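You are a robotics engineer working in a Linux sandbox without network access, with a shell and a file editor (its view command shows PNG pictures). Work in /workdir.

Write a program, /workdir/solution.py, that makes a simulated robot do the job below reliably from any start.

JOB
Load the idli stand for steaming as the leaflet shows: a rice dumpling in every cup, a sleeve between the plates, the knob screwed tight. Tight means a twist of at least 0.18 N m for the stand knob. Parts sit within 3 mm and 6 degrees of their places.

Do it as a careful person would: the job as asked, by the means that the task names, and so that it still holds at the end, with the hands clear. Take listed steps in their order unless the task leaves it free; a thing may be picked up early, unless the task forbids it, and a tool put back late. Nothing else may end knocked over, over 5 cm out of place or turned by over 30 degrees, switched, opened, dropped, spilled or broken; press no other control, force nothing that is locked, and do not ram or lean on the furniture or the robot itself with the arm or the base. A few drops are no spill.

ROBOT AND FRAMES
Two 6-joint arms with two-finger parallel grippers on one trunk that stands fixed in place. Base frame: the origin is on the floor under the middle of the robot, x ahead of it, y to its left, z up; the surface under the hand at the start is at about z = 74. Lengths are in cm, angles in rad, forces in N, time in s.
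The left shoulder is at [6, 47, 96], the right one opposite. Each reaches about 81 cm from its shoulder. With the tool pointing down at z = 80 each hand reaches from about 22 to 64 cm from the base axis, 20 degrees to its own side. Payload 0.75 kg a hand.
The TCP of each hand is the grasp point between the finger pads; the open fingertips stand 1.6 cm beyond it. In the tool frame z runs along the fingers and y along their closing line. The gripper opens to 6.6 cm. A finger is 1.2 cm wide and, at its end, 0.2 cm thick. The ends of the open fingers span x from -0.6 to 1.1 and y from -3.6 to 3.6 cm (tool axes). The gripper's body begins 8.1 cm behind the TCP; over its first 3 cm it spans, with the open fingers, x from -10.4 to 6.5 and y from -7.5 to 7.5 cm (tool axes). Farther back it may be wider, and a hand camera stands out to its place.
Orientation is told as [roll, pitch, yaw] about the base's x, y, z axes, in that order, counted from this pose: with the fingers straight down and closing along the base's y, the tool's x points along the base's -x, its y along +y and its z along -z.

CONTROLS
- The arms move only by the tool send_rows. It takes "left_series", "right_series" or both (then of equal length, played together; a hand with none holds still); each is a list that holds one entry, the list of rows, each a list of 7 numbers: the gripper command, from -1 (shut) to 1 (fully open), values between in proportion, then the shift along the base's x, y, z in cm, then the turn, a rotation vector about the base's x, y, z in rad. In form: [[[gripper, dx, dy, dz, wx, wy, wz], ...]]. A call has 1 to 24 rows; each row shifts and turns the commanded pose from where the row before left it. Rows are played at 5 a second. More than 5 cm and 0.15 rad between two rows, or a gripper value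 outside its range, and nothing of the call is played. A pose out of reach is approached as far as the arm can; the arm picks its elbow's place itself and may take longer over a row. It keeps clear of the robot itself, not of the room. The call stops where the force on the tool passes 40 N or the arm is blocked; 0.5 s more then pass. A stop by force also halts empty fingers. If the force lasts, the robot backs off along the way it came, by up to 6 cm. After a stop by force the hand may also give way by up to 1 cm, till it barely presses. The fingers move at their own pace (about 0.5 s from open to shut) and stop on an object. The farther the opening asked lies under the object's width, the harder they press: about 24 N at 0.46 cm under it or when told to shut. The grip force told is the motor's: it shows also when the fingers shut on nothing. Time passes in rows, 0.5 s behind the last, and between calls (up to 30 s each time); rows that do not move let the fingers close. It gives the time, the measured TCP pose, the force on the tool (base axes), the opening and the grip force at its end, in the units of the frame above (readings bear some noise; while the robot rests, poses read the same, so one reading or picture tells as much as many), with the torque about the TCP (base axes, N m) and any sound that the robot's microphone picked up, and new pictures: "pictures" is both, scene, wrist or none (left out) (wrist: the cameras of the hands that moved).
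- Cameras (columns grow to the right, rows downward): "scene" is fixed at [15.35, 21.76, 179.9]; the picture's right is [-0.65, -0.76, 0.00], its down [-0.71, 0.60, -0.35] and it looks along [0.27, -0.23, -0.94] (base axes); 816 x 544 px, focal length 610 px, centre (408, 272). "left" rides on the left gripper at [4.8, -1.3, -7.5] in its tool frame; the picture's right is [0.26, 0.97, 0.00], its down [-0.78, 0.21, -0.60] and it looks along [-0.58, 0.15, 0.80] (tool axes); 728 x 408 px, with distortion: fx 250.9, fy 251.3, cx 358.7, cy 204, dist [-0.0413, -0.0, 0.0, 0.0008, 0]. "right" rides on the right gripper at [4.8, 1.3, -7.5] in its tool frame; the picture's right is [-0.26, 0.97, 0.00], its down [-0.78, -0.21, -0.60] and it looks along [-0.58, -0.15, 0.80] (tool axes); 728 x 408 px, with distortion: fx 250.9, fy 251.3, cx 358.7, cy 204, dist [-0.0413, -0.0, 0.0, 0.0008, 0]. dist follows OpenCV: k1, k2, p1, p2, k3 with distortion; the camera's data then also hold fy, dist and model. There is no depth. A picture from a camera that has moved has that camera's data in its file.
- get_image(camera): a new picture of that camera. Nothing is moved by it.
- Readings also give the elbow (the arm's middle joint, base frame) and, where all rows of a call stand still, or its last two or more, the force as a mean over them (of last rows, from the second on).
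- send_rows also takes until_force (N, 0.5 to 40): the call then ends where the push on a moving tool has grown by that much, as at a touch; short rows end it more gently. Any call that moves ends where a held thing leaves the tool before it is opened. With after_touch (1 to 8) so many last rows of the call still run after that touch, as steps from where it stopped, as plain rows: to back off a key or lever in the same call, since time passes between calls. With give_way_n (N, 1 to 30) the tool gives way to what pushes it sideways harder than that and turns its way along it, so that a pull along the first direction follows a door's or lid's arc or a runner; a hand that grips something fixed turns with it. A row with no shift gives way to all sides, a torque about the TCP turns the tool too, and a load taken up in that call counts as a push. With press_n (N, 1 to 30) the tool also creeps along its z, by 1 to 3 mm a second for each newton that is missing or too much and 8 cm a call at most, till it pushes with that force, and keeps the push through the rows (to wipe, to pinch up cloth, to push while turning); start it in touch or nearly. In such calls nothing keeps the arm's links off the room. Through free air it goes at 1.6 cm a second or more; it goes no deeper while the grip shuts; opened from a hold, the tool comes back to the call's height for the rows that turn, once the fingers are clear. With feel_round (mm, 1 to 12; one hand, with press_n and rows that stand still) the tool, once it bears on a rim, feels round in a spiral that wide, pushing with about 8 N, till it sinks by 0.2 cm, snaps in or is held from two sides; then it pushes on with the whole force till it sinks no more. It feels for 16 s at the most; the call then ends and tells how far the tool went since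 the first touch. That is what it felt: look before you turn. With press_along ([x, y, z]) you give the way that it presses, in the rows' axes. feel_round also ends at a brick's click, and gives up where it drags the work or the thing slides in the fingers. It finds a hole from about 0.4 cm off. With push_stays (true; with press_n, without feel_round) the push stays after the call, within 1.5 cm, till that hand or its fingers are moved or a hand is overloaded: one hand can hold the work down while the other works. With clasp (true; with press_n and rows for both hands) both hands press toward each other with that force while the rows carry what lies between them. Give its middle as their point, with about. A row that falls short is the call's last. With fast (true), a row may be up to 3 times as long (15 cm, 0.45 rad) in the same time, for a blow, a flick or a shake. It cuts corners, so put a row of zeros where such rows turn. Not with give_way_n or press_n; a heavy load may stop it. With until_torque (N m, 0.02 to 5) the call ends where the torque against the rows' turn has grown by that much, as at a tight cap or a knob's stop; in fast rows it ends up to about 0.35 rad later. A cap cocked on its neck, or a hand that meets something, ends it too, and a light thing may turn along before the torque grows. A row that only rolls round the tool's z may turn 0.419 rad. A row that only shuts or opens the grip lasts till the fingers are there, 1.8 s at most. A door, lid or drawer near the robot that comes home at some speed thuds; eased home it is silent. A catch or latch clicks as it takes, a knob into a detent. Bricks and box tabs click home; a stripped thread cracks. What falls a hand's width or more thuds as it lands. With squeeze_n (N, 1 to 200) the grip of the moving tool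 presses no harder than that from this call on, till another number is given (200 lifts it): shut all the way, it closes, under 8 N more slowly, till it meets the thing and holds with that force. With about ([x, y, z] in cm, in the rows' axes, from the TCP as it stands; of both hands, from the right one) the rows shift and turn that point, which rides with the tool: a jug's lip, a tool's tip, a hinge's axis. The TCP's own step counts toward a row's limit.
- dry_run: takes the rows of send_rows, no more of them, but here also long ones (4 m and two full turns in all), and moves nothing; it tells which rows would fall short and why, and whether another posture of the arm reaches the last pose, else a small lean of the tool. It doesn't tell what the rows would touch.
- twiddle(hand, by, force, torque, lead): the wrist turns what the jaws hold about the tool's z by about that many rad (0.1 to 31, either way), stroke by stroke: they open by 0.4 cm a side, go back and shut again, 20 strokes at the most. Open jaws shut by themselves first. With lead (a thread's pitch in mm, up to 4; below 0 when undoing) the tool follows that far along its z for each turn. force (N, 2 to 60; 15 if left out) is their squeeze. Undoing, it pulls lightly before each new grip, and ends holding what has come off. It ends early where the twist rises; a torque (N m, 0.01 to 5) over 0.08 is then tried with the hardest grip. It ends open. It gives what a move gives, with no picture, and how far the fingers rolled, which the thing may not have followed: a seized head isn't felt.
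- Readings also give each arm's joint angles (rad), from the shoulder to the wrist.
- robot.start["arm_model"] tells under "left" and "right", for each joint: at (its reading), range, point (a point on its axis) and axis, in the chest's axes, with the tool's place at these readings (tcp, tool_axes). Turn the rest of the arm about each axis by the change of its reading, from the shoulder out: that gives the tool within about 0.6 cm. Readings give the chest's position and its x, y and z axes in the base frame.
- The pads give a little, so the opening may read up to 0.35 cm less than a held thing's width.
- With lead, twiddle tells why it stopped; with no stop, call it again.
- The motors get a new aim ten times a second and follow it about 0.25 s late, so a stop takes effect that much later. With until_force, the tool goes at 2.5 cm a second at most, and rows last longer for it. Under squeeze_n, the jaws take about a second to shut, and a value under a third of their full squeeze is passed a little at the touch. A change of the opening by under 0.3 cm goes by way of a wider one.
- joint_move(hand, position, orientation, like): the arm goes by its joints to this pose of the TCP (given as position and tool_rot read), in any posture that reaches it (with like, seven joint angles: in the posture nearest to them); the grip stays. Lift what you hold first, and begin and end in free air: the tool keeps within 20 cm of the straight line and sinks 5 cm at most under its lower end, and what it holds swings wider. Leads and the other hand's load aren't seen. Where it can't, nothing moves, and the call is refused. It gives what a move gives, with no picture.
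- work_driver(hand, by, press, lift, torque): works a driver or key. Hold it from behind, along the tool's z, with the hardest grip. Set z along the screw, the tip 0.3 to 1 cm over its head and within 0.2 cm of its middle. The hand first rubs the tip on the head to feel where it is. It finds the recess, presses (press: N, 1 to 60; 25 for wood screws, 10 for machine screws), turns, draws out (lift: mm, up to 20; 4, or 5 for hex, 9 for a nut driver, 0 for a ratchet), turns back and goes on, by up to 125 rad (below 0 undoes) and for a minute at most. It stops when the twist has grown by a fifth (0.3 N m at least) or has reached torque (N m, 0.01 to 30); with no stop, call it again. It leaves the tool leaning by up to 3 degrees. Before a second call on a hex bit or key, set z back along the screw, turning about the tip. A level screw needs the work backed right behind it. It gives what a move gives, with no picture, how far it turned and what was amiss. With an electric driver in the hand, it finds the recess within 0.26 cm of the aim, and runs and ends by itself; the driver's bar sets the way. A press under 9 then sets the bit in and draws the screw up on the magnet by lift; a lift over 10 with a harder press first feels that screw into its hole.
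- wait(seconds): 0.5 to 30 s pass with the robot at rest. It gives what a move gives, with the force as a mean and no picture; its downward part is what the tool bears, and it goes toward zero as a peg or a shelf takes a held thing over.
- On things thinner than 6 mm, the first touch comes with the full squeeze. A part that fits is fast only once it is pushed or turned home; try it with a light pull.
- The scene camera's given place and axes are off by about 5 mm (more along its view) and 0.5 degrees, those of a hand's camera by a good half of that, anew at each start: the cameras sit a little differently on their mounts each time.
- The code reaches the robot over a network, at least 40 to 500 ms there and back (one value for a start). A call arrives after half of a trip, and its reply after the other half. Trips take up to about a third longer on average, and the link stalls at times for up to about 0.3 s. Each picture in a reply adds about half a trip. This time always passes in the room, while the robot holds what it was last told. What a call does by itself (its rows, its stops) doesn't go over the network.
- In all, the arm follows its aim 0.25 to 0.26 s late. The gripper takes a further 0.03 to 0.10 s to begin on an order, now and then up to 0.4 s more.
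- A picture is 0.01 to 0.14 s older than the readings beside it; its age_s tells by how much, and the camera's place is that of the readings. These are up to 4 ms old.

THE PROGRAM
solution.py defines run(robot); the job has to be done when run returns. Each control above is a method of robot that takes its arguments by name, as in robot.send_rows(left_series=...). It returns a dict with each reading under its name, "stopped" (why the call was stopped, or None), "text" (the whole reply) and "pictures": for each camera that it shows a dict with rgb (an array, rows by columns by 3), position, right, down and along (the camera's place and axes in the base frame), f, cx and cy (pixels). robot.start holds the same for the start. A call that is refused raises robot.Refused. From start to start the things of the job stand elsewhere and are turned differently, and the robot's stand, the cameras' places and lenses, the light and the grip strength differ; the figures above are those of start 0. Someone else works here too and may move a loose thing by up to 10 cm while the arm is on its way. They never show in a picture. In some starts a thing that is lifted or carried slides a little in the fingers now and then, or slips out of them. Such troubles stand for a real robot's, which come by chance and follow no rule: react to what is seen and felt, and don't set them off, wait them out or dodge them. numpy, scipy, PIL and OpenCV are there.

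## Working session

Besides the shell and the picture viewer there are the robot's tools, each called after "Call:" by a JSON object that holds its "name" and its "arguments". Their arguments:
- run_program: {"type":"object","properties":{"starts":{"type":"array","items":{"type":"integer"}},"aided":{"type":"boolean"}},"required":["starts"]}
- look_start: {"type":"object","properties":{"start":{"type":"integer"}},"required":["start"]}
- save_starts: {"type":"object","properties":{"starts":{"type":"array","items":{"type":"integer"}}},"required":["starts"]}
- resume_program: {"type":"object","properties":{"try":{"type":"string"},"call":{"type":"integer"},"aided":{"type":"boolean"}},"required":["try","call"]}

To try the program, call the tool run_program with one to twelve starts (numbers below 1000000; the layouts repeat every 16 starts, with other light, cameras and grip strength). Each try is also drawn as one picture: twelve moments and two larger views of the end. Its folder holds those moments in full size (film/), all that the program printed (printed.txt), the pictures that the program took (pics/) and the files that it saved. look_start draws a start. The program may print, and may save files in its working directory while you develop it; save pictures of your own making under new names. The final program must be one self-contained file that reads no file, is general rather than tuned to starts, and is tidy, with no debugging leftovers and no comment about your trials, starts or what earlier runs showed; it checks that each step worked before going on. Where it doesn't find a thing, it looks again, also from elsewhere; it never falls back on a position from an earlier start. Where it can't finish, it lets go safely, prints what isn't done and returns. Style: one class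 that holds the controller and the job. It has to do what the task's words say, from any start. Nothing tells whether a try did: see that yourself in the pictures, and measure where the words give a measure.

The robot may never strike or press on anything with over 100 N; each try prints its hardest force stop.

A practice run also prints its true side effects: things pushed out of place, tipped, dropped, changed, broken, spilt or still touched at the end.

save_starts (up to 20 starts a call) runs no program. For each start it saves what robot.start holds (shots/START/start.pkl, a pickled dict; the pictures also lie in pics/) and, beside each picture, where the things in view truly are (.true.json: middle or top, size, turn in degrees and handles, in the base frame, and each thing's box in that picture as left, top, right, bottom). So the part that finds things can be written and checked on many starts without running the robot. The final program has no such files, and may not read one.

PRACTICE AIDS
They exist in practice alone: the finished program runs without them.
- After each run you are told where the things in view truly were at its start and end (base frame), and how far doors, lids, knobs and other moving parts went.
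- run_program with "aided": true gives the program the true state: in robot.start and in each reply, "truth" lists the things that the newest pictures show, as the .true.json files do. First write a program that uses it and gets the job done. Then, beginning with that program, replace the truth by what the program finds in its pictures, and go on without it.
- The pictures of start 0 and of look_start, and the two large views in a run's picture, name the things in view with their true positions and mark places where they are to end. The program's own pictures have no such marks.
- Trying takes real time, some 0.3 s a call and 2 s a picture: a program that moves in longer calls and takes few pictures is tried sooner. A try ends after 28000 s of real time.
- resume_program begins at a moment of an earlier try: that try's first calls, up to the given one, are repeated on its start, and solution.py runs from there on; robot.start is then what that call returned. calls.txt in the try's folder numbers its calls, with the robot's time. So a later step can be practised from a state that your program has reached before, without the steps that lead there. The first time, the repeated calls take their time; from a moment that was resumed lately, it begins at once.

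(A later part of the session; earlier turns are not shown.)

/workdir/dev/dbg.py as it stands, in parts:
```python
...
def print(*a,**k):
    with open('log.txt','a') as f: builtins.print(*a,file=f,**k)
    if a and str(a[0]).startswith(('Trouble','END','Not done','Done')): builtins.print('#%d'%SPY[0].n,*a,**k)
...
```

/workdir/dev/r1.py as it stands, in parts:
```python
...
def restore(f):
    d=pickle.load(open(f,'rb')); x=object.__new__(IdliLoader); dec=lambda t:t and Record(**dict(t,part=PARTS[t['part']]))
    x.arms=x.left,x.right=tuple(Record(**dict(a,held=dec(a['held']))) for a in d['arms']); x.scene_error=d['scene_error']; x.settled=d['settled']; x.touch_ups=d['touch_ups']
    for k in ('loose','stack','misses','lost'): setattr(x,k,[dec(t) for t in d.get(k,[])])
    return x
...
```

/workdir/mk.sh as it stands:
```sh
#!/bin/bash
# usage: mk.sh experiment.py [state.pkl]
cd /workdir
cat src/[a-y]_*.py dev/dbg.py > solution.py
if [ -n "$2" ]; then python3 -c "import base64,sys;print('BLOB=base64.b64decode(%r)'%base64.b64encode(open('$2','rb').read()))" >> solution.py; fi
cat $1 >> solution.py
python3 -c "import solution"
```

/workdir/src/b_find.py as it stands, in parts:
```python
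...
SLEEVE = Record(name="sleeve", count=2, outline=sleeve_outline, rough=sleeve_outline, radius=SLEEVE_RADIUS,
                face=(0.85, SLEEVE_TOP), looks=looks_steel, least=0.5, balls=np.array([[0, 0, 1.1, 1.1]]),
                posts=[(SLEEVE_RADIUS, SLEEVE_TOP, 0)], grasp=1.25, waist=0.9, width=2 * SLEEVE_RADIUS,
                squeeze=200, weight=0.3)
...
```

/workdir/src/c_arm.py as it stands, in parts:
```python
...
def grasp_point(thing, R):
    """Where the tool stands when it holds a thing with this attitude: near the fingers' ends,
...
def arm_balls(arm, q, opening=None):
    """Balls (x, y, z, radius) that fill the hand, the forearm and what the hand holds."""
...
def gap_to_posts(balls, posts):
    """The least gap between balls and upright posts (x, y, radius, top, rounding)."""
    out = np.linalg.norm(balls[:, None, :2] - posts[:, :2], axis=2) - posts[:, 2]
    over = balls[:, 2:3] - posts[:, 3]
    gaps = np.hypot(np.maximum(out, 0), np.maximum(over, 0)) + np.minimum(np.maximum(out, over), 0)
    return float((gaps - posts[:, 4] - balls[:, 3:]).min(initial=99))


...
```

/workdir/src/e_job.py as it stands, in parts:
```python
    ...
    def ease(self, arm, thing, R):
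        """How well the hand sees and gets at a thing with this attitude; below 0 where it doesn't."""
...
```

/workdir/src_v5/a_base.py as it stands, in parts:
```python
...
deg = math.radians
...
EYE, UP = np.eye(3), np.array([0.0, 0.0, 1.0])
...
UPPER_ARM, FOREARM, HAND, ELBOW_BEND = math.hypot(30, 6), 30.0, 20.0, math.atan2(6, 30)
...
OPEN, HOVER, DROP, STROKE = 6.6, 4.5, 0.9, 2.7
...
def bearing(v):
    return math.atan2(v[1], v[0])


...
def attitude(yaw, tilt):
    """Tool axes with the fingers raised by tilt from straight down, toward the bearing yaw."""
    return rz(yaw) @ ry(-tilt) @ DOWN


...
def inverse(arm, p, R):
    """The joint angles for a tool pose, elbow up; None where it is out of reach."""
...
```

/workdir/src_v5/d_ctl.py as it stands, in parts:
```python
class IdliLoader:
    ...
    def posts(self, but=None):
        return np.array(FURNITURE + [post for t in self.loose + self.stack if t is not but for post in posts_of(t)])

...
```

```bash
cd /workdir && sed -n 1,380p src/e_job.py
```

```text
    # ------------------------------------------------------------ keeping track of the parts

    @property
    def stand(self):
        return next((t for t in self.loose if t.part is STAND), None)

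    def missing(self, part):
        known = self.loose + self.stack + [arm.held for arm in self.arms if arm.held]
        return part.count - sum(t.part is part for t in known)

    def forget(self, thing):
        self.loose = without(self.loose, [thing])

    def placed(self):
        """Whether the stand is where it is loaded."""
        return bool(self.stack) or self.stand is not None and apart(self.stand.place, SITE) < 2.5

    def on_plate(self, thing):
        """Whether a loose thing lies on the stand's upper plate."""
        return (bool(self.stack) and apart(thing.place, self.stand.place) < PLATE_RADIUS
                and thing.place[2] > self.on_stand(PLATE)[-1].place[2] + 0.8)

    def note(self, finds):
        """Adds those of the finds that can be parts whose places are not known."""
        for f in finds:
            near = self.loose + self.stack
            if self.on_plate(f):
                hub = make_thing(SLEEVE, self.stand.place)
                near = self.upper_load() + [t for t in self.loose if self.on_plate(t)] + [hub]
            taken = any(apart(middle_of(f), middle_of(t)) < np.sort([f.part.radius, t.part.radius]) @ [0.3, 1]
                        for t in near)
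            doubted = sum(t.part is f.part and apart(middle_of(f), middle_of(t)) < 1.5 for t in self.misses) > 1
            if self.missing(f.part) and not taken and not doubted:
                self.loose.append(make_thing(f.part, (*f.place[:2], TABLE) if f.part is STAND else f.place, f.axes))

    def note_large(self, view, parts=(STAND, PLATE, DUMPLING)):
        """Notes the parts on the table that one picture is enough to tell."""
        view = self.off_stand(view)
        for part in parts:
            if self.missing(part):
                self.note(survey(view, part, TABLE if part is STAND else BOARD))

    def off_stand(self, view):
        return hide(view, [hull for t in self.stack for hull in hulls_of(t)])

    def take_stock(self):
        """Looks over the table with both arms out of the way."""
        for arm in self.arms:
            self.park(arm)
        view = self.overview()
        if self.stack:
            self.trace_stand(view)
        free, before = self.off_stand(view), self.loose
        self.loose = [t for t in before if t.part in (SLEEVE, KNOB) or t.part is STAND and self.placed()
                      or visible(free, trace(free, t.part.rough, t.place, t.axes)[1]).mean() < 0.7]
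        self.note_large(view)
        self.lost += [t for t in before if all(apart(t.place, other.place) > 2 for other in self.loose)]

    def search(self, spot, fallen=False):
        """Looks at a patch of the table from three sides, and notes the parts whose places are not known."""
        arm = self.left if spot[1] > 8 else self.right
        self.park(self.other(arm))
        self.grip(arm, OPEN)
        on_stand = fallen and self.stack and apart(spot, self.stand.place) < PLATE_RADIUS + 4
        deck = self.on_stand(PLATE)[-1].place[2] + DECK if on_stand else BOARD
        aim = vec(spot[0], spot[1], deck) + 3 * heading(bearing(arm.shoulder - spot))
        steep, flat = self.views(arm, aim, 8, 17, (0, 50, -50)), self.views(arm, aim, 35, 13, (25, -25, 0))
        order = (flat, steep) if apart(spot, arm.shoulder) > 58 else (steep, flat)
        views = list(itertools.islice(itertools.chain(*order), 3))
        for view in views:
            self.note_large(view, (STAND, PLATE))
        for part in (KNOB, SLEEVE, DUMPLING):
            if self.missing(part) and on_stand:
                self.note([f for f in survey_views(views, part, [deck], fallen) if self.on_plate(f)])
            if self.missing(part):
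                self.note(survey_views([self.off_stand(view) for view in views], part, [TABLE, BOARD], fallen))

    def haunts(self, part):
        """Where to look for a part, and whether for a fallen one: first where the scene camera
        suggests that small parts stand, then all over the table, outward from where it was last."""
        for arm in self.arms:
            self.park(arm)
        view = hide(self.overview(), [hull for t in self.loose + self.stack for hull in hulls_of(t)])
        hints = distinct([f for each in (KNOB, SLEEVE) if self.missing(each) for f in candidates(view, each, BOARD)])
        grid = [vec(x, y, BOARD) for x in np.arange(27, 68, 13.0) for y in np.arange(-44, 58, 12.5)]
        grid = [spot for spot in grid if min(apart(spot, arm.shoulder) for arm in self.arms) < 72]
        grid.sort(key=lambda spot: apart(spot, self.last_places.get(part.name, SITE + [20, 0, 0])))
        return [(f.place, False) for f in hints[:3] if part is KNOB or part is SLEEVE] + [(spot, True) for spot in grid]

    def seek(self, part):
        """The loose parts of a kind, or those of them on the stand. If none is known, it is searched for."""
        spots = None
        while not (found := [t for t in self.loose if t.part is part]):
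            spots = self.haunts(part) if spots is None else spots
            if not spots:
                self.misses.clear()
                raise RuntimeError(f"no {part.name} is to be seen")
            self.search(*spots.pop(0))
        return [t for t in found if self.on_plate(t)] or found

    # ------------------------------------------------------------ taking and leaving

    def ease(self, arm, thing, R):
        """How well the hand sees and gets at a thing with this attitude; below 0 where it doesn't."""
        p = grasp_point(thing, R)
        path = [joints_for(arm, p + shift, R) for shift in (0, -2 * R[:, 2], -HOVER * R[:, 2], 3 * UP)]
        if any(q is None for q in path):
            return -9.0
        posts = self.posts(but=thing)
        posts = posts[posts[:, 3] + posts[:, 4] > middle_of(thing)[2]]
        gap = min(gap_to_posts(arm_balls(arm, q, jaws_for(thing.part)), posts) for q in path)
        sight_line = np.linspace([*camera_pose(arm, path[2], arm.error)[0], 0], [*middle_of(thing), 0.4], 20)
        if any(t is thing for t in self.loose) and gap_to_posts(sight_line[:-2], posts) < 0:
            return -1.0
        posture = (min(min(q[4] for q in path), 0.7) + min(path[0][2] - ELBOW_BEND, 0.8)
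                   + 5 * min(arm.limits[1][1] - path[0][1], 0.1))
        return gap - 0.2 if gap < 0.2 else min(gap, 1.3) + posture - 0.1 * abs(path[0][3]) - 0.1 * abs(path[0][5])

    def best_attitude(self, arm, thing, tilts, turns=range(-90, 91, 15)):
        """The easiest attitude for a thing, with its ease."""
        options = [attitude(bearing(thing.place - arm.shoulder) + deg(turn), deg(tilt))
                   for tilt in tilts for turn in turns]
        return max(((self.ease(arm, thing, R), R) for R in options), key=lambda option: option[0])

    def close_on(self, arm, thing, R, higher=0.0):
        """Brings the open fingers around a thing from nearby, and shuts them."""
        p = grasp_point(thing, R) + higher * UP
        self.move(arm, p - 2.5 * R[:, 2], R)
        self.move(arm, p, R, speed=5.0, within=0.15, relax=True)
        self.grip(arm, 0, squeeze_n=thing.part.squeeze)
        arm.gripped = max(arm.width, thing.part.width - 0.3)
        if abs(arm.width - thing.part.width + 0.1) > 0.4:
            raise RuntimeError(f"the {thing.part.name} was not gripped well")

    def take(self, arm, thing, R):
        """Picks up a loose thing with this attitude."""
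        part = thing.part
        self.park(self.other(arm))
        self.grip(arm, jaws_for(part))
        self.travel(arm, grasp_point(thing, R) - HOVER * R[:, 2], R)
        pose = {} if upright(thing.axes) else dict(lean=0.1, axes=thing.axes)
        found = locate(self.look(arm), part, thing.place, 1.6, 0.9, **pose)
        if found is None or pose and found.quality < 0.62:
            self.misses.append(thing)
            self.lost.append(thing)
            self.forget(thing)
            raise RuntimeError(f"the {part.name} is not where it was")
        vars(thing).update(vars(make_thing(part, found.place, found.axes)))
        self.close_on(arm, thing, R)
        self.forget(thing)
        hold(arm, thing)
        arm.held.offset[1], arm.snags = 0, 0
        if part is STAND and apart(thing.place, arm.shoulder) > 50:
            self.carry(arm, vec(min(thing.place[0], 44), thing.place[1], thing.place[2] + 1.2), R, learn=False)
        self.carry(arm, np.r_[in_hand(arm).place[:2], thing.place[2] + 3], R, speed=6.0, within=0.8)

    def inspect(self, arm):
        """Measures how the held part sits in the fingers, in which it may have swung; gives the picture."""
        view, held = self.look(arm), in_hand(arm)
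        pivot = held.place + held.part.grasp * held.axes[:, 2]
        lean, swings = (0.06, (0, 5, -5, 10, -10, 15, -15)) if held.part is PLATE else (0.04, (0, 10, -10))
        for swing in (rot(deg(angle) * arm.R[:, 1]) for angle in swings):
            found = locate(view, held.part, pivot + swing @ (held.place - pivot), 0.6, 0.8, lean, swing @ held.axes,
                           lenient=held.part is KNOB)
            if found and found.quality > 0.66:
                hold(arm, found)
                break
        return view

    def carry(self, arm, place, R, **options):
        """Moves the held thing straight to a place nearby."""
        self.move(arm, place - R @ arm.held.offset, R, **options)

    def release(self, arm, spare=1.6):
        """Opens the fingers and draws them back along their length."""
        arm.held, arm.load = None, 0.0
        self.grip(arm, min(arm.width + spare, OPEN))
        self.move(arm, arm.p - HOVER * arm.R[:, 2], arm.R, speed=6.0)

    def lower(self, arm, place, R, first=1.0):
        """Lets the held thing down over a place, in small steps from the height first on, till it rests.
        A dumpling is held too softly to be felt, and goes by its height."""
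        self.carry(arm, place + first * UP, R, speed=4.0, within=0.3)
        for height in np.arange(first - 0.4, -0.3 if arm.held.part is DUMPLING else -2.1, -0.4):
            self.carry(arm, place + height * UP, R, speed=4.0, learn=False)
            if in_hand(arm).place[2] - place[2] - height > 0.35 + 0.04 * arm.load:
                break
        self.press(arm, 0)

    def set_aside(self, arm):
        """Puts the held thing on a free patch of the table, as upright as the hand can hold it there."""
        part = arm.held.part
        spots = [make_thing(part, (x, arm.sign * y, TABLE)) for x in (30, 33, 27) for y in (22, 28, 34)]
        spot = max(spots, key=lambda s: min([apart(s.place, t.place) - t.part.radius - part.radius
                                             for t in self.loose] + [5]))
        tilt = math.degrees(righting(part, arm.held.turn[:, 2])[0])
        R = self.best_attitude(arm, spot, [tilt], range(-180, 180, 15))[1]
        landed = Record(part=part, place=np.zeros(3), axes=R @ arm.held.turn)
        place = spot.place - np.vstack(hulls_of(landed))[:, 2].min() * UP
        self.travel(arm, place + 3 * UP - R @ arm.held.offset, R)
        try:
            self.lower(arm, place, R, first=2.5 if part is STAND else 1.0)
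        finally:
            self.loose.append(make_thing(part, spot.place, landed.axes if part is PLATE else EYE))
            self.release(arm)

    def put_right(self, things):
        """Sets one of these things on a free patch, upright if that can be done; else a dumpling that hems it in."""
        options = []
        for thing, arm in itertools.product(things, self.arms):
            axis = thing.axes[:, 2]
            yaws = bearing(thing.place - arm.shoulder) + (np.arange(24) + 0.5) * TAU / 24
            if abs(axis[2]) < 0.7:
                yaws = bearing(axis) + vec(0, TAU / 2)
            for R in (attitude(yaw, deg(tilt)) for yaw in yaws for tilt in [*range(-39, 55, 6), 54, 56, 58]):
                ease, lean = self.ease(arm, thing, R), righting(thing.part, R.T @ axis)[1]
                if ease > 0:
                    options.append((ease - 8 * lean - 20 * (arm is self.left), arm, thing, R))
        for dumpling in [] if options else self.loose:
            distance = min(apart(dumpling.place, middle_of(t)) for t in things)
            if dumpling.part is DUMPLING and 0 < distance < 9:
                ease, R = self.best_attitude(self.right, dumpling, (12, 20, 28, 36))
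                if ease > 0:
                    options.append((-distance, self.right, dumpling, R))
        if not options:
            raise RuntimeError(f"the {things[0].part.name} is out of the hands' reach")
        _, arm, thing, R = max(options, key=lambda option: option[0])
        self.take(arm, thing, R)
        self.set_aside(arm)

    def fetch(self, part, tilts):
        """Takes a sleeve or the knob upright into the right hand, with one of these tilts; gives the attitude."""
        for _ in range(6):
            things = self.seek(part)
            options = [(*self.best_attitude(self.right, t, tilts), t) for t in things if upright(t.axes)]
            ease, R, thing = max(options, key=lambda option: option[0], default=(-1, None, None))
            if ease > 0:
                self.take(self.right, thing, R)
                return R
            self.put_right(things)
        raise RuntimeError(f"the {part.name} is not to be got at")

    # ------------------------------------------------------------ what is on the stand

    def on_stand(self, part):
        return [t for t in self.stack if t.part is part]

    def unstack(self, things):
        self.stack = without(self.stack, things)

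    def rod_top(self):
        return self.stand.place + ROD_TOP * UP

    def seat(self):
        """Where the next part comes to rest on the rod."""
        height = COLLAR_TOP + HUB_TOP * len(self.on_stand(PLATE)) + SLEEVE_TOP * len(self.on_stand(SLEEVE))
        return self.stand.place + height * UP

    def shift_stand(self, place):
        shift = np.r_[(place - self.stand.place)[:2], 0]
        for t in self.stack + [self.stand]:
            t.place = t.place + shift

    def cups(self):
        """Where dumplings sit in the upper plate, the farthest from the right arm first."""
        plate = self.on_stand(PLATE)[-1]
        return sorted((plate.place + plate.axes @ cup + CUP_FLOOR * UP for cup in cup_places()),
                      key=lambda cup: -apart(cup, self.right.shoulder))

    def cup_at(self, place):
        return min(self.cups(), key=lambda cup: apart(cup, place))

    def upper_load(self):
        """The parts that are on the upper plate."""
        return [t for t in self.stack if t.place[2] > self.on_stand(PLATE)[-1].place[2]]

    def empty_cups(self):
        return [cup for cup in self.cups() if all(apart(cup, t.place) > 2.5 for t in self.upper_load())]

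    def off_centre(self):
        """The dumplings on the upper plate that lie too far from the middles of their cups."""
        limit = 0.22 if self.touch_ups < 8 else 0.35
        return [t for t in self.upper_load() if t.part is DUMPLING and apart(t.place, self.cup_at(t.place)) > limit]

    def wanted_yaw(self, below):
        """The turn of a plate: the lowest has no cup behind the rod for the right hand, the others are staggered."""
        if not below:
            return bearing(self.stand.place - self.right.shoulder) + TAU / 8
        yaws = [bearing(t.axes[:, 0]) + (len(below) - k) * TAU / 8 for k, t in enumerate(below)]
        return yaws[0] + np.mean([wrap(yaw - yaws[0], TAU / 4) for yaw in yaws])

    def stagger_error(self):
        """How far the upper plate is turned from sitting staggered on those below."""
        *below, plate = self.on_stand(PLATE)
        return wrap(bearing(plate.axes[:, 0]) - self.wanted_yaw(below), TAU / 4) if below else 0.0

    def update_stand(self, found):
        """Notes the stand's place and turn from a sighting of its upper plate."""
        plates = self.on_stand(PLATE)
        plate = plates[-1]
        as_one = apart(found.place, plate.place) > 0.8 or len(plates) == self.settled
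        self.shift_stand(found.place)
        turn = rz(wrap(bearing(found.axes[:, 0]) - bearing(plate.axes[:, 0]), TAU / 4))
        for t in self.stack if as_one else self.upper_load() + [plate]:
            t.place, t.axes = plate.place + turn @ (t.place - plate.place), turn @ t.axes

    def measure_plate(self, view, reach):
        """Finds the upper plate in a picture and notes its turn and the stand's place; None if unseen."""
        plate = self.on_stand(PLATE)[-1]
        hands = [in_hand(arm) for arm in self.arms if arm.held]
        view = hide(view, [hull for t in self.upper_load() + hands for hull in hulls_of(t)])
        tries = (locate(view, PLATE, plate.place, reach, 0.5, 0.01, axes) for axes in (plate.axes, None))
        found = max((f for f in tries if f and abs(f.place[2] - plate.place[2]) < 1),
                    key=lambda f: f.quality, default=None)
        if found:
            self.update_stand(found)
        return found

    def trace_stand(self, view):
        """Looks all over a picture for the upper plate, in case the loaded stand was moved."""
        plate = self.on_stand(PLATE)[-1]
        found = min(survey(view, PLATE, plate.place[2]), key=lambda f: apart(f.place, plate.place), default=None)
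        if found and 1.5 < apart(found.place, plate.place) < 13:
            self.update_stand(found)

    def sits(self, view, part, place, rise):
        """The part as it is seen at about a place, or None; rise is how much too high this picture shows things."""
        shown = place + rise * UP
        if part is SLEEVE:
            return make_thing(part, place) if has_sleeve(view, shown) else None
        if part is KNOB:
            height = knob_height(view, shown)
            return make_thing(part, place + max(height, 0) * UP) if height is not None and -0.7 < height < 1.2 else None
        nearer = [t for t in self.on_stand(KNOB) if norm(t.place - view.position) < norm(place - view.position)]
        found = dumpling_in(hide(view, [hull for t in nearer for hull in hulls_of(t)]), shown)
        return found and make_thing(part, found.place - rise * UP if found.seen * found.quality > 0.6 else place)

    def review(self, *expected):
        """Looks at the stand, from more sides if need be, and notes what is on its upper plate."""
        self.park(self.left)
        self.stack += expected
        seen, doubtful = [], None
        for view in self.views(self.right, self.seat() - 1.5 * UP, 32, 18, (-35, 35, 0)):
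            if len(self.on_stand(PLATE)) == len(self.on_stand(SLEEVE)):
                found = locate(view, PLATE, self.seat(), 2.0, 0.6)
                if found and abs(found.place[2] - self.seat()[2]) < 1:
                    self.stack.append(make_thing(PLATE, self.seat(), found.axes))
            if not self.stack:
                found = locate(view, STAND, self.stand.place, 2.0, 0.6)
                if found:
                    return self.shift_stand(found.place)
                continue
            found, plate = self.measure_plate(view, 2.0), self.on_stand(PLATE)[-1]
            if found is None:
                self.trace_stand(view)
                continue
            places = [(DUMPLING, cup) for cup in self.cups()]
            places.append((SLEEVE if len(self.on_stand(PLATE)) < PLATE.count else KNOB, plate.place + HUB_TOP * UP))
            for part, place in places:
                thing = all(apart(place, t.place) > 2.5 for t in seen) and self.sits(view, part, place,
                                                                                     found.place[2] - plate.place[2])
                if thing:
                    self.unstack([t for t in self.upper_load() if apart(t.place, place) < 2.5])
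                    self.stack.append(thing)
                    seen.append(thing)
            doubtful = without(self.upper_load(), seen)
            if not doubtful:
                return
        if doubtful is None:
            if not self.stack:
                self.forget(self.stand)
            raise RuntimeError("the stand is not where it was")
        self.unstack(doubtful)
        raise RuntimeError(f"a {doubtful[0].part.name} is not seen in its place")

    # ------------------------------------------------------------ putting parts on the rod

    def find_stand(self, arm):
        """Measures the held part, and the upper plate beyond it; gives how much too high things show."""
```

```bash
cd /workdir && sed -n 381,720p src/e_job.py; cat src/z_run.py
```

```text
        found = self.measure_plate(self.inspect(arm), 1.2)
        if found is None:
            raise RuntimeError("the stand is not where it was")
        return found.place[2] - self.on_stand(PLATE)[-1].place[2]

    def watch_plate(self, arm):
        """The level shift that brings the held plate over the rod, as the other hand sees it from two sides."""
        top, held, sides, offsets = self.rod_top(), in_hand(arm), [], []
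        for view in self.views(self.other(arm), top - 0.5 * UP, 56, 14, (-35, 35, 0, -50, 50)):
            found = locate(view, PLATE, held.place, 0.9, 0.5, 0.01, held.axes, lenient=True)
            rod = found and locate_rod(hide(view, hulls_of(found)), self.stand.place, self.seat()[2] - TABLE)
            if rod:
                sides.append(heading(bearing(top - view.position) + TAU / 4)[:2])
                offsets.append(sides[-1] @ (rod.place - found.place)[:2])
                if len(sides) > 1 and np.linalg.svd(sides)[1][1] > 0.5:
                    return np.r_[np.linalg.lstsq(np.array(sides), offsets, rcond=None)[0], 0]
        raise RuntimeError("the rod's end is not to be seen from two sides")

    def hover(self, arm, R, back=0.0):
        """Brings the held part above the rod, or so much short of it."""
        place = self.rod_top() + 2.5 * UP - back * heading(bearing(R[:, 2]))
        self.travel(arm, place - R @ arm.held.offset, R)

    def aim_plate(self, arm, R):
        """Holds a plate level and rightly turned over the rod; gives the rod's top and the attitude."""
        self.hover(arm, R)
        self.inspect(arm)
        yaw = bearing(in_hand(arm).axes[:, 0])
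        R = rz(yaw + wrap(self.wanted_yaw(self.on_stand(PLATE)) - yaw, TAU / 4)) @ arm.held.turn.T
        self.carry(arm, self.rod_top() + 1.8 * UP, R, speed=5.0, within=0.2, relax=True)
        return np.r_[(in_hand(arm).place + self.watch_plate(arm))[:2], self.rod_top()[2]], R

    def aim_sleeve(self, arm, R):
        """Holds a sleeve upright over the rod; gives the rod's top and the attitude."""
        self.hover(arm, R, back=3 + self.rod_top()[2] - self.seat()[2])
        before = self.stand.place
        rise = self.find_stand(arm)
        if apart(before, self.stand.place) < 0.6:
            self.shift_stand(before)
        R = rz(bearing((R @ arm.held.turn)[:, 0])) @ arm.held.turn.T
        self.carry(arm, self.rod_top() + 1.6 * UP, R, speed=5.0, within=0.2, relax=True)
        rod = locate_rod(self.inspect(arm), self.stand.place, self.seat()[2] - TABLE)
        if rod is None or apart(rod.place, self.stand.place) > 0.6:
            raise RuntimeError("the rod is not where it was")
        return rod.place + rise * UP, R

    def push_down(self, arm, R, top, depths):
        """Slides the held part down the rod to these depths below its top; False where it sticks."""
        self.carry(arm, top + 0.6 * UP, R, speed=2.0, within=0.1)
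        for depth in depths:
            self.carry(arm, top - depth * UP, R, speed=1.5 if depth < 2 else 4.0, learn=False)
            if in_hand(arm).place[2] > top[2] - depth + (0.6 if depth < 1.2 else 0.9):
                return False
        return True

    def nudges(self, R):
        """The small shifts with which a part is tried on the rod, one after the other."""
        along = bearing(R[:, 2] - R[:, 0])
        return [0 * UP] + [0.16 * heading(along + deg(angle)) for angle in (0, 180, 90, -90)] + [0 * UP]

    def slide_on(self, arm, R, aim):
        """Puts the held part on the rod and down on the stack."""
        for nudge in self.nudges(R):
            top, R = aim(arm, R)
            way = self.rod_top()[2] - self.seat()[2] + 0.1
            if self.push_down(arm, R, top + nudge, [1.0, *np.linspace(1.8, way, int(way / 3) + 2)]):
                return self.release(arm)
            self.carry(arm, top + 2.5 * UP, R, speed=4.0, learn=False)
        raise RuntimeError(f"the {arm.held.part.name} does not go on the rod")

    def regrip(self, arm, height):
        """Lets go of the knob, turns the wrist back and grips again with the tool at a height."""
        self.press(arm, 0)
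        place = np.r_[arm.p[:2], height]
        self.grip(arm, KNOB.width + 1.0)
        self.roll(arm, -STROKE)
        self.move(arm, place, arm.R, speed=2.0, learn=False, relax=True)
        self.grip(arm, 0)
        if abs(arm.width - KNOB.width) > 0.4:
            raise RuntimeError("the knob was not gripped well")

    # ------------------------------------------------------------ the steps of the job

    def prepare(self):
        for arm in self.arms:
            self.jump(arm, joints_for(arm, *self.rest_pose(arm)))
        self.calibrate()
        self.take_stock()
        self.ready = True

    def bring_stand(self):
        """Carries the stand by its rod to where both arms reach it."""
        arm, stand = self.left, self.seek(STAND)[0]
        self.take(arm, stand, self.best_attitude(arm, stand, [48], (-30, -40, -20, 30))[1])
        for place in (vec(SITE[0] + 1, stand.place[1], TABLE), SITE):
            R = attitude(bearing(place - arm.shoulder) - deg(30), deg(48))
            self.travel(arm, place + 3 * UP - R @ arm.held.offset, R)
            self.carry(arm, place + 3 * UP, R, within=0.6)
        self.lower(arm, SITE, R, first=2.5)
        self.loose.append(make_thing(STAND, SITE))
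        self.release(arm, 3.0)
        self.review()

    def add_plate(self):
        """Holds a plate by two flats of its eight-sided hub, so that its turn in the hand stays."""
        arm, count = self.left, len(self.on_stand(PLATE))
        plate = min(self.seek(PLATE), key=lambda t: apart(t.place, arm.shoulder))
        wanted, handy = self.wanted_yaw(self.on_stand(PLATE)), bearing(self.stand.place - arm.shoulder) - deg(40)
        last = handy + wrap(wanted + TAU / 16 - handy, TAU / 8)
        first = last + bearing(plate.axes[:, 0]) - wanted - bearing(plate.place - arm.shoulder)
        turn = math.degrees(wrap(first + deg(40), TAU / 4)) - 40
        options = [self.best_attitude(arm, plate, [40], [turn + quarter]) for quarter in (0, 90, -90)]
        self.take(arm, plate, next((R for ease, R in options if ease > 1), options[0][1]))
        self.slide_on(arm, attitude(last, deg(40)), self.aim_plate)
        self.review()
        if len(self.on_stand(PLATE)) == count:
            raise RuntimeError("the plate is not seen on the stand")

    def add_dumpling(self):
        arm, seat = self.right, make_thing(DUMPLING, self.empty_cups()[0] + DROP * UP)
        leaving = {tilt: self.best_attitude(arm, seat, [tilt], range(-120, 121, 10)) for tilt in (12, 20, 28, 36)}
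        for dumpling in sorted(self.seek(DUMPLING), key=lambda t: -t.place[0]):
            taking = {tilt: self.best_attitude(arm, dumpling, [tilt]) for tilt in leaving}
            tilt = max(leaving, key=lambda t: min(taking[t][0], leaving[t][0]) - 0.005 * t)
            if min(taking[tilt][0], leaving[tilt][0]) > 0:
                break
        else:
            return self.put_right(self.seek(DUMPLING))
        self.take(arm, dumpling, taking[tilt][1])
        R = leaving[tilt][1]
        self.travel(arm, seat.place + 3 * UP - R @ arm.held.offset, R)
        self.fill_cup(arm, seat.place, R)

    def fill_cup(self, arm, cup, R):
        """Lets the held dumpling, which hovers over a cup, down into it."""
        rise = self.find_stand(arm)
        cup = self.cup_at(cup)
        self.carry(arm, cup + (rise + DROP) * UP, R, speed=5.0, within=0.1, relax=True)
        self.release(arm, 0.9)
        self.stack.append(make_thing(DUMPLING, cup))
        if not self.empty_cups() or not self.sits(self.look(arm), DUMPLING, cup, rise):
            self.review()

    def centre_dumpling(self):
        """Slides a dumpling that lies off the middle of its cup to the middle."""
        arm, dumpling = self.right, self.off_centre()[0]
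        shift = self.cup_at(dumpling.place) - dumpling.place
        self.touch_ups += 1
        self.unstack([dumpling])
        raised = make_thing(DUMPLING, dumpling.place + 0.5 * UP)
        R = self.best_attitude(arm, raised, (12, 20, 28), range(-120, 121, 10))[1]
        self.stack.append(dumpling)
        self.grip(arm, DUMPLING.width + 1.1)
        self.travel(arm, grasp_point(dumpling, R) - HOVER * R[:, 2], R)
        found = locate(self.look(arm), DUMPLING, dumpling.place, 0.6, 0.4, lenient=True)
        if found is None:
            raise RuntimeError("the dumpling is not where it was")
        self.close_on(arm, found, R, higher=0.45)
        across = (found.place - arm.p) @ arm.R[:, 1] * arm.R[:, 1]
        self.move(arm, arm.p + across + shift + 0.1 * UP, R, speed=2.0, within=0.07, relax=True)
        self.release(arm, 0.9)
        self.review()

    def turn_plate(self):
        """Turns the upper plate on the rod by its hub till it sits staggered."""
        arm, plate, error = self.right, self.on_stand(PLATE)[-1], self.stagger_error()
        self.touch_ups += 1
        own = bearing(plate.place - arm.shoulder)
        R = attitude(own + wrap(bearing(plate.axes[:, 0]) + TAU / 16 - own, TAU / 8), 0)
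        self.grip(arm, PLATE.width + 1.2)
        self.travel(arm, grasp_point(plate, R) + HOVER * UP, R)
        found = self.measure_plate(self.look(arm), 1.0)
        if found is None:
            raise RuntimeError("the plate is not where it was")
        self.close_on(arm, found, R)
        self.move(arm, arm.p, rz(-error) @ arm.R, learn=False, relax=True)
        self.release(arm, 1.2)
        self.review()

    def add_sleeve(self):
        arm, self.settled = self.right, len(self.on_stand(PLATE))
        R = self.fetch(SLEEVE, (42, 45, 48, 51, 54))
        R = attitude(bearing(self.stand.place - arm.shoulder) + deg(28), math.acos(-R[2, 2]))
        self.slide_on(arm, R, self.aim_sleeve)
        self.review(make_thing(SLEEVE, self.seat()))

    def add_knob(self):
        """Sets the knob on the rod from above and gives it a first turn."""
        arm, self.settled = self.right, PLATE.count
        self.fetch(KNOB, [0])
        R = attitude(bearing(self.stand.place - arm.shoulder) + deg(75), 0)
        for nudge in self.nudges(R):
            self.hover(arm, R)
            self.carry(arm, self.rod_top() + 1.2 * UP, R, speed=5.0, within=0.2, relax=True)
            top = self.find_stand(arm) * UP + self.rod_top() + nudge
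            if self.push_down(arm, R, top, [1.0]) and in_hand(arm).place[2] < top[2] - 0.35:
                arm.held = None
                self.stack.append(make_thing(KNOB, self.rod_top() - 0.65 * UP))
                self.roll(arm, STROKE)
                self.press(arm, 0)
                return self.release(arm, 1.0)
            self.carry(arm, top + 2.5 * UP, R, speed=4.0, learn=False)
        raise RuntimeError("the knob does not go on the rod")

    def tighten(self):
        """Screws the knob down and tight, bearing down on it so that the stand does not turn along."""
        arm, knob = self.right, self.on_stand(KNOB)[0]
        R = attitude(bearing(self.stand.place - arm.shoulder), 0)
        self.grip(arm, KNOB.width + 1.0)
        self.travel(arm, grasp_point(knob, R) + HOVER * UP, R)
        found = self.measure_plate(self.look(arm), 1.2)
        if found is None:
            raise RuntimeError("the stand is not where it was")
        self.close_on(arm, knob, R)
        torques, turned = [0.0], 0.0
        while torques[-1] < TIGHT:
            if turned > 55 or sum(torque > SNUG for torque in torques) > 40:
                raise RuntimeError("the knob does not get tight")
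            step, force = (0.15, 22) if max(torques[-2:]) > SNUG else (0.45, 10)
            if arm.q[5] + step > STROKE + 0.15:
                self.regrip(arm, grasp_point(knob, R)[2])
            self.press(arm, force)
            torques.append(self.roll(arm, arm.command[5] + step))
            turned += step
            knob.place[2] = max(knob.place[2] - PITCH * step / TAU, self.seat()[2])
        self.press(arm, 0)
        self.release(arm, 1.2)
        self.review()
        self.tight = self.on_stand(KNOB)[0].place[2] < self.seat()[2] + 0.35
        if not self.tight:
            raise RuntimeError("the knob has not come down on the plate")

    # ------------------------------------------------------------ the job

    def next_step(self):
        """The leaflet's next step, judged by what is on the stand; None when all is done."""
        plates = len(self.on_stand(PLATE))
        if not self.ready:
            return self.prepare
        if not self.placed():
            return self.bring_stand
        if plates == len(self.on_stand(SLEEVE)):
            return self.add_plate
        if self.empty_cups():
            return self.add_dumpling
        if self.off_centre():
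            return self.centre_dumpling
        if self.on_stand(KNOB):
            return None if self.tight else self.tighten
        if abs(self.stagger_error()) > deg(2.5 if self.touch_ups < 8 else 5):
            return self.turn_plate
        return self.add_sleeve if plates < PLATE.count else self.add_knob

    def free(self, arm):
        """Brings a hand that met with trouble into free air, and puts down what it holds."""
        self.call("wait", seconds=0.5)
        arm.snags += 1
        if arm.held and (arm.width < 0.78 * arm.gripped or arm.snags > 3):
            self.lost.append(in_hand(arm))
            arm.held = None
        arm.load *= bool(arm.held)
        if arm.held:
            at = in_hand(arm).place
            on_rod = self.stand and apart(at, self.stand.place) < 1.5
            way = max(TABLE + ROD_TOP + 1.5 - at[2] if on_rod else 0, 1.5) * UP
        else:
            self.grip(arm, max(arm.opening, min(arm.gripped + 1.5, OPEN)))
            way = -HOVER * arm.R[:, 2] * (self.gaps(arm, [arm.q])[0] < 3 or arm.p[2] < 85)
        if arm.adrift:
            count = int(norm(way)) + 1
            self.send(arm, [np.r_[way / count, 0, 0, 0]] * count)
            self.jump(arm, arm.q)
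        elif norm(way):
            ends = [p for p in (arm.p + way, arm.p + 2 * UP) if joints_for(arm, p, arm.R) is not None]
            if ends:
                self.move(arm, ends[0], arm.R, speed=5.0, learn=False)
        if arm.held:
            self.set_aside(arm)

    def recover(self):
        """After trouble: frees the hands, and looks anew at the table and the stand."""
        for arm in self.arms:
            self.free(arm)
        self.take_stock()
        if self.placed():
            self.review()
        while self.lost:
            thing = self.lost.pop()
            self.last_places[thing.part.name] = thing.place
            if self.missing(thing.part):
                self.search(thing.place, fallen=True)

    def attempt(self, step, *arguments):
        """Does a step; False if it met with trouble."""
        try:
            step(*arguments)
        except (RuntimeError, self.robot.Refused) as trouble:
            print(f"Trouble: {trouble}.")
            return False
        return True

    def work(self):
        """Does step after step, till all is done or nothing more has come on the stand for long."""
        step, most, idle, since = self.next_step(), 0, 0, self.clock
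        while step and idle < 24 and self.clock - since < PATIENCE:
            step, idle = self.next_step() if self.attempt(step) else self.recover, idle + 1
            if len(self.stack) > most:
                most, idle, since = len(self.stack), 0, self.clock
        for arm in self.arms:
            if any(self.attempt(self.free, arm) for _ in range(3)):
                self.attempt(self.park, arm)
        self.report()

    def report(self):
        counts = {part.name: part.count - len(self.on_stand(part)) for part in (PLATE, DUMPLING, SLEEVE, KNOB)}
        undone = [f"{name}s still to be put on: {count}" for name, count in counts.items() if count]
        if self.stack and self.off_centre():
            undone.append("a dumpling lies off the middle of its cup")
        if not self.tight:
            undone.append("the knob is not screwed tight")
        print(f"Not done: {'; '.join(undone)}." if undone else "Done: the stand is loaded and its knob is tight.")


def run(robot):
    IdliLoader(robot).work()
```

```bash
cd /workdir && cp -r src src_v6 && cat dev/r1.py | head -40; cat dev/dbg.py; cat dev/w.py; cat dev/e6.py; ls runs/026_start37 | head -30
```

```text
import sys; sys.path.insert(0,'/workdir/dev')
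from show import *
def restore(f):
    d=pickle.load(open(f,'rb')); x=object.__new__(IdliLoader); dec=lambda t:t and Record(**dict(t,part=PARTS[t['part']]))
    x.arms=x.left,x.right=tuple(Record(**dict(a,held=dec(a['held']))) for a in d['arms']); x.scene_error=d['scene_error']; x.settled=d['settled']; x.touch_ups=d['touch_ups']
    for k in ('loose','stack','misses','lost'): setattr(x,k,[dec(t) for t in d.get(k,[])])
    return x
if __name__=='__main__':
    x=restore('runs/026_start37/state_434.pkl')
    s=[t for t in x.loose if t.part is SLEEVE][0]; print(s.place,x.right.shoulder,x.right.limits,x.right.error[:6])
    for arm in x.arms:
      for tilt in (48,51,54,57,60,63):
        R=attitude(bearing(s.place-arm.shoulder),deg(tilt)); p=grasp_point(s,R); q=inverse(arm,p,R)
        print(arm.name,tilt,None if q is None else q-arm.error[:6],x.ease(arm,s,R), None if q is None else gap_to_posts(arm_balls(arm,q-arm.error[:6],4.2),x.posts(but=s)))
    import json
    for f in sorted(glob.glob('shots/*/pics/*scene*.true.json'))[:16]:
        T=json.load(open(f)); T=T if isinstance(T,list) else T.get('things',T)
        print(f.split('/')[1],[(t['name'][-4:],t['centre'][:2],round(apart(t['centre'],x.right.shoulder))) for t in T if 'sleeve' in t['name'] or 'knob' in t['name']])


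import pickle, traceback, time, os, zlib, base64
np.set_printoptions(precision=2,suppress=True,linewidth=200)
import builtins
def print(*a,**k):
    with open('log.txt','a') as f: builtins.print(*a,file=f,**k)
    if a and str(a[0]).startswith(('Trouble','END','Not done','Done')): builtins.print('#%d'%SPY[0].n,*a,**k)
class Spy:
    def __init__(s,robot,n=0): s.r=robot; s.start=robot.start; s.Refused=robot.Refused; s.truth=robot.start.get('truth'); s.n=n; s.t=0; s.last=robot.start; s.tt={}
    def __getattr__(s,name):
        def f(**k):
            if s.t>CAP[0]: raise TimeoutError('cap')
            o=getattr(s.r,name)(**k); s.n+=1; s.t=o.get('time',s.t)
            if 'left_position' in o: s.last=o
            if 'truth' in o: s.truth=o['truth']
            extra=[l for l in o['text'].split('\n') if not l.startswith(('time','left_','right_','chest','taken','left joints allow','right joints allow','truth','stops so far'))]
            if o.get('stopped') or extra: print('  #%d %s'%(s.n,name),o.get('stopped'),extra)
            for t in s.truth or []:
                c=t['centre']
                if t['name'] in('idli plate','idli stand') and apart(c,SITE)<2.5 and c[2]<87.6:
                    key=(t['name'],round(c[2])); old=s.tt.get(key)
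                    if old and (abs(wrap(t['yaw']-old[2],360))>=2 or apart(c,old)>=0.2): print('   SHIFT #%d'%s.n,key,old,'->',(*c[:2],t['yaw']),[f.name for f in traceback.extract_stack() if f.name not in('f','send','call','play','follow','move','run')][-3:]); old=None
                    if not old: s.tt[key]=(*c[:2],t['yaw'])
            P=[t for t in s.truth or [] if t['name']=='idli plate' and apart(t['centre'],SITE)<4 and 87<t['centre'][2]<87.8]
            for t in P and s.truth or []:
                if 'dumpl' in t['name'] and abs(t['centre'][2]-87.7)<.25 and apart(t['centre'],P[0]['centre'])<5.3:
                    rel=rz(-deg(P[0]['yaw']-45))@(vec(*t['centre'])-P[0]['centre']); k=round(bearing(rel)/(TAU/4))%4; e=(rel-4.5*heading(k*TAU/4))[:2]; old=s.tt.get(('d',k))
                    if old is None or norm(e-old)>.15:
                        s.tt['d',k]=e
                        if old is not None: print('   DMOVE #%d'%s.n,k,old,'->',e,[f.name for f in traceback.extract_stack() if f.name not in('f','send','call','play','follow','move','run')][-3:])
            if o.get('stopped') and 'left the tool' in o['stopped']: print('   SLIP',s.t,o['left_position'],o['right_position'])
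            if TRACE[0] and name!='get_image':
                a,w=TRACE[0]; print('      #%d t=%.1f'%(s.n,s.t),o[a+'_position'],'w',o[a+'_grip_width'],o[a+'_finger_force'],'F',o[a+'_ft_force'],[(*t['centre'],t['yaw'],t['tilt']) for t in s.truth or [] if any(x in t['name'] for x in w) and apart(t['centre'],o[a+'_position'])<7])
            return o
        return f
CAP=[1350]; TRACE=[None]; SPY=[None]; VIEWS={}; FITS=[]; VERBOSE=[True]
def tr(job,name,near=None): return [(*t['centre'],t['yaw'],t['tilt']) for t in job.robot.truth or [] if name in t['name'] and (near is None or apart(t['centre'],near)<9)]
_mv=make_view
def make_view(picture,position,axes):
    v=_mv(picture,position,axes); v.n=SPY[0].n if SPY[0] else 0
    VIEWS[v.n]=(dict({k:picture[k] for k in picture if k!='rgb'},png=cv2.imencode('.png',picture['rgb'])[1]),position,axes); return v
def _log(view,name,guess,f,extra=()):
    FITS.append((view.n,name,guess,f and (f.place,f.axes,f.quality,f.seen),np.packbits(view.hidden),extra))
    if VERBOSE[0]: print('    #%d %s'%(view.n,name),guess,f and ('d',(f.place-guess).round(2).tolist(),'q %.2f seen %.2f'%(f.quality,f.seen),np.degrees(rotvec(f.axes)).round(1).tolist()))
_loc=locate
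def locate(view,part,guess,*a,**k):
    f=_loc(view,part,guess,*a,**k); _log(view,part.name,guess.copy(),f,(a,k)); return f
_rod=locate_rod
def locate_rod(view,foot,low):
    f=_rod(view,foot,low)
    if f: f.axes,f.seen=EYE,0
    _log(view,'rod',foot+ROD_TOP*UP,f,low); return f
def _wrap(name,show):
    g=getattr(IdliLoader,name)
    def f(self,*a,**k):
        r=g(self,*a,**k)
        if VERBOSE[0]: show(self,r,*a,**k)
        return r
    setattr(IdliLoader,name,f)
def _mvshow(s,r,arm,p,R,**k):
    if k.get('speed',8)<=5 and VERBOSE[0]>1: print('    #%d move'%s.robot.n,arm.name[0],p,'err',arm.p-p,np.degrees(rotvec(arm.R@R.T)).round(1),'F',s.robot.last[arm.name+'_ft_force'],'w',arm.width)
_wrap('move',_mvshow)
def _off(s,arm):
    st=tr(s,'idli stand'); return [vec(*t[:2])-st[0][:2] for t in tr(s,arm.held.part.name,SITE) if t[2]>90 and st and t[2]<97 and (arm.held.part is not PLATE or t[2]>91)]
_pd=IdliLoader.push_down
def push_down(s,arm,R,top,depths):
    c=s.carry; log=[]
    def carry(arm,place,R,**k):
        c(arm,place,R,**k); log.append('%.1f:%s%s'%(place[2]-top[2],(in_hand(arm).place-place).round(2),_off(s,arm) if len(log)<2 else ''))
    s.carry=carry
    try: r=_pd(s,arm,R,top,depths)
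    finally: del s.carry; print('   PUSH #%d'%s.robot.n,arm.held and arm.held.part.name,*log)
    print('   PUSHED',r); return r
IdliLoader.push_down=push_down
_wrap('roll',lambda s,r,arm,a,**k:print('   roll #%d %.2f'%(s.robot.n,arm.q[5]),arm.p,'M',s.robot.last['right_torque'][2],'F',s.robot.last['right_ft_force'],r,tr(s,'knob'),tr(s,'idli stand')))
_wrap('take',lambda s,r,arm,t,R:print('   took t=%.1f'%s.robot.t,t.part.name,t.place,'yaw %.0f tilt %.0f'%(np.degrees(bearing(R[:,2])),np.degrees(math.acos(-R[2,2]))),'w',arm.width,tr(s,t.part.name,t.place)))
_wrap('search',lambda s,r,spot,fallen=0:print('   searched #%d t=%.0f'%(s.robot.n,s.robot.t),spot,fallen,[(t.part.name,t.place,t.axes[:,2]) for t in s.loose if t.part in (SLEEVE,KNOB) or s.on_plate(t)],'missing',[s.missing(p) for p in PARTS.values()]))
_wrap('set_aside',lambda s,r,arm:print('   set aside #%d'%s.robot.n,s.loose[-1].part.name,s.loose[-1].place,tr(s,s.loose[-1].part.name,s.loose[-1].place)))
PARTS={p.name:p for p in (STAND,PLATE,DUMPLING,SLEEVE,KNOB)}
def _enc(t): return t and dict(vars(t),part=t.part.name)
def _dec(t): return t and Record(**dict(t,part=PARTS[t['part']]))
def state(x):
    return pickle.dumps(dict(n=x.robot.n,arms=[dict(vars(a),held=_enc(a.held)) for a in x.arms],scene_error=x.scene_error,tight=x.tight,settled=x.settled,touch_ups=x.touch_ups,ready=x.ready,**{k:[_enc(t) for t in getattr(x,k)] for k in ('loose','stack','misses','lost')}))
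def restore(robot,blob):
    d=pickle.loads(blob); x=object.__new__(IdliLoader); x.robot=SPY[0]=Spy(robot,d['n']); x.scene_error=d['scene_error']; x.tight=d.get('tight',False); x.settled=d.get('settled',0); x.touch_ups=d.get('touch_ups',0); x.ready=d.get('ready',True); x.clock=robot.start['time']; x.last_places={}
    x.arms=x.left,x.right=tuple(Record(**{'snags':0,**a,'held':_dec(a['held'])}) for a in d['arms'])
    for k in ('loose','stack','misses','lost'): setattr(x,k,[_dec(t) for t in d.get(k,[])])
    return x
def mark(x,label):
    print('== #%d t=%.0f %s'%(x.robot.n,x.robot.t,label)); open('state_%d.pkl'%x.robot.n,'wb').write(state(x))
def dump(): pickle.dump((VIEWS,FITS),open('fits.pkl','wb'))

def tall(x): return [(t['name'].split()[-1][:5],*t['centre'],t['yaw'],t['tilt']) for t in x.robot.truth or [] if apart(t['centre'],SITE)<9]
def _step(name):
    g=getattr(IdliLoader,name)
    def f(self):
        mark(self,name)
        try: g(self)
        finally: print('T',tall(self))
    f.__name__=name; setattr(IdliLoader,name,f)
for _n in 'bring_stand add_plate add_dumpling centre_dumpling turn_plate add_sleeve add_knob tighten recover'.split():
    if hasattr(IdliLoader,_n): _step(_n)
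def run(robot):
    x=restore(robot,BLOB); L,R=x.arms; VERBOSE[0]=1; CAP[0]=2000
    try:
        x.work()
        mark(x,'end')
    except Exception as e: print('END',[f.name for f in traceback.extract_tb(e.__traceback__)],repr(e))
    dump()
def run(robot):
    r=SPY[0]=Spy(robot); x=IdliLoader(r); L,R=x.arms; VERBOSE[0]=1; CAP[0]=2200
    try:
        x.work()
        mark(x,'end')
    except Exception as e: print('END',[f.name for f in traceback.extract_tb(e.__traceback__)],repr(e))
    dump()
calls.txt
film
film.png
fits.pkl
log.txt
pics
printed.txt
solution.py
state_105.pkl
state_125.pkl
state_138.pkl
state_156.pkl
state_175.pkl
state_178.pkl
state_187.pkl
state_190.pkl
state_199.pkl
state_215.pkl
state_218.pkl
state_227.pkl
state_246.pkl
state_249.pkl
state_258.pkl
state_261.pkl
state_270.pkl
state_28.pkl
state_309.pkl
state_341.pkl
state_356.pkl
state_373.pkl
```

```bash
cd /workdir && ./mk.sh dev/e14.py && cat > dev/r2.py <<'E'
import sys; sys.path.insert(0,'/workdir/dev')
from r1 import *
x=restore('runs/026_start37/state_434.pkl')
s=[t for t in x.loose if t.part is SLEEVE][0]; print(s.place)
arm=x.right
for dy in (-22.5,-15,-10,-7.5,0,7.5,10,15,22.5):
  row=[]
  for tilt in (54,55,56,57,58,59,60,62):
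    R=attitude(bearing(s.place-arm.shoulder)+deg(dy),deg(tilt)); p=grasp_point(s,R)
    qs=[inverse(arm,p+sh,R) for sh in (0,-2*R[:,2],-HOVER*R[:,2],3*UP)]
    if any(q is None for q in qs): row.append('None'); continue
    qs=np.array(qs)-arm.error[:6]
    gap=gap_to_posts(arm_balls(arm,qs[0],4.2),x.posts(but=s))
    row.append('%d:e%.1f q1 %.2f q2 %.2f q4 %.2f g%.1f'%(tilt,x.ease(arm,s,R),qs[:,1].max(),qs[:,2].min()-ELBOW_BEND,qs[:,4].min(),gap))
  print(dy,*row[::2],sep=' | ')
print(arm.limits)
E
python3 dev/r2.py
```

```text
[65.3  -0.66 74.88]
-22.5 | 54:e-9.0 q1 1.48 q2 0.04 q4 0.49 g1.4 | 56:e-9.0 q1 1.31 q2 0.37 q4 0.47 g1.7 | 58:e-9.0 q1 1.30 q2 0.42 q4 0.46 g1.4 | 60:e-9.0 q1 1.30 q2 0.46 q4 0.46 g1.0
-15 | 54:e-9.0 q1 1.32 q2 0.34 q4 0.33 g1.4 | 56:e-9.0 q1 1.25 q2 0.52 q4 0.31 g1.7 | 58:e-9.0 q1 1.24 q2 0.56 q4 0.30 g1.4 | 60:e-9.0 q1 1.23 q2 0.59 q4 0.30 g1.0
-10 | 54:e-9.0 q1 1.29 q2 0.41 q4 0.23 g1.4 | 56:e1.9 q1 1.22 q2 0.57 q4 0.20 g1.7 | 58:e1.9 q1 1.21 q2 0.61 q4 0.20 g1.4 | 60:e1.9 q1 1.21 q2 0.64 q4 0.20 g1.0
-7.5 | 54:e-9.0 q1 1.28 q2 0.44 q4 0.19 g1.4 | 56:e-9.0 q1 1.21 q2 0.59 q4 0.15 g1.7 | 58:e-9.0 q1 1.21 q2 0.63 q4 0.15 g1.4 | 60:e1.9 q1 1.20 q2 0.66 q4 0.15 g1.0
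0 | 54:e-9.0 q1 1.27 q2 0.46 q4 0.10 g1.4 | 56:e-9.0 q1 1.20 q2 0.61 q4 0.01 g1.7 | 58:e-9.0 q1 1.20 q2 0.65 q4 0.01 g1.4 | 60:e-9.0 q1 1.19 q2 0.68 q4 0.02 g1.0
7.5 | 54:e-9.0 q1 1.28 q2 0.44 q4 0.19 g1.4 | 56:e-9.0 q1 1.21 q2 0.59 q4 0.15 g1.7 | 58:e-9.0 q1 1.21 q2 0.63 q4 0.15 g1.4 | 60:e1.9 q1 1.20 q2 0.66 q4 0.15 g1.0
10 | 54:e-9.0 q1 1.29 q2 0.41 q4 0.23 g1.4 | 56:e1.9 q1 1.22 q2 0.57 q4 0.20 g1.7 | 58:e1.9 q1 1.21 q2 0.61 q4 0.20 g1.4 | 60:e1.9 q1 1.21 q2 0.64 q4 0.20 g1.0
15 | 54:e-9.0 q1 1.32 q2 0.34 q4 0.33 g1.4 | 56:e-9.0 q1 1.25 q2 0.52 q4 0.31 g1.7 | 58:e-9.0 q1 1.24 q2 0.56 q4 0.30 g1.4 | 60:e-9.0 q1 1.23 q2 0.59 q4 0.30 g1.0
22.5 | 54:e-9.0 q1 1.48 q2 0.04 q4 0.49 g1.4 | 56:e-9.0 q1 1.31 q2 0.37 q4 0.47 g1.7 | 58:e-9.0 q1 1.30 q2 0.42 q4 0.46 g1.4 | 60:e-9.0 q1 1.30 q2 0.46 q4 0.46 g1.0
[[-3.05 -1.82  0.03 -3.05 -1.83 -3.05]
 [ 3.05  1.22  3.11  3.05  2.2   3.05]]
```

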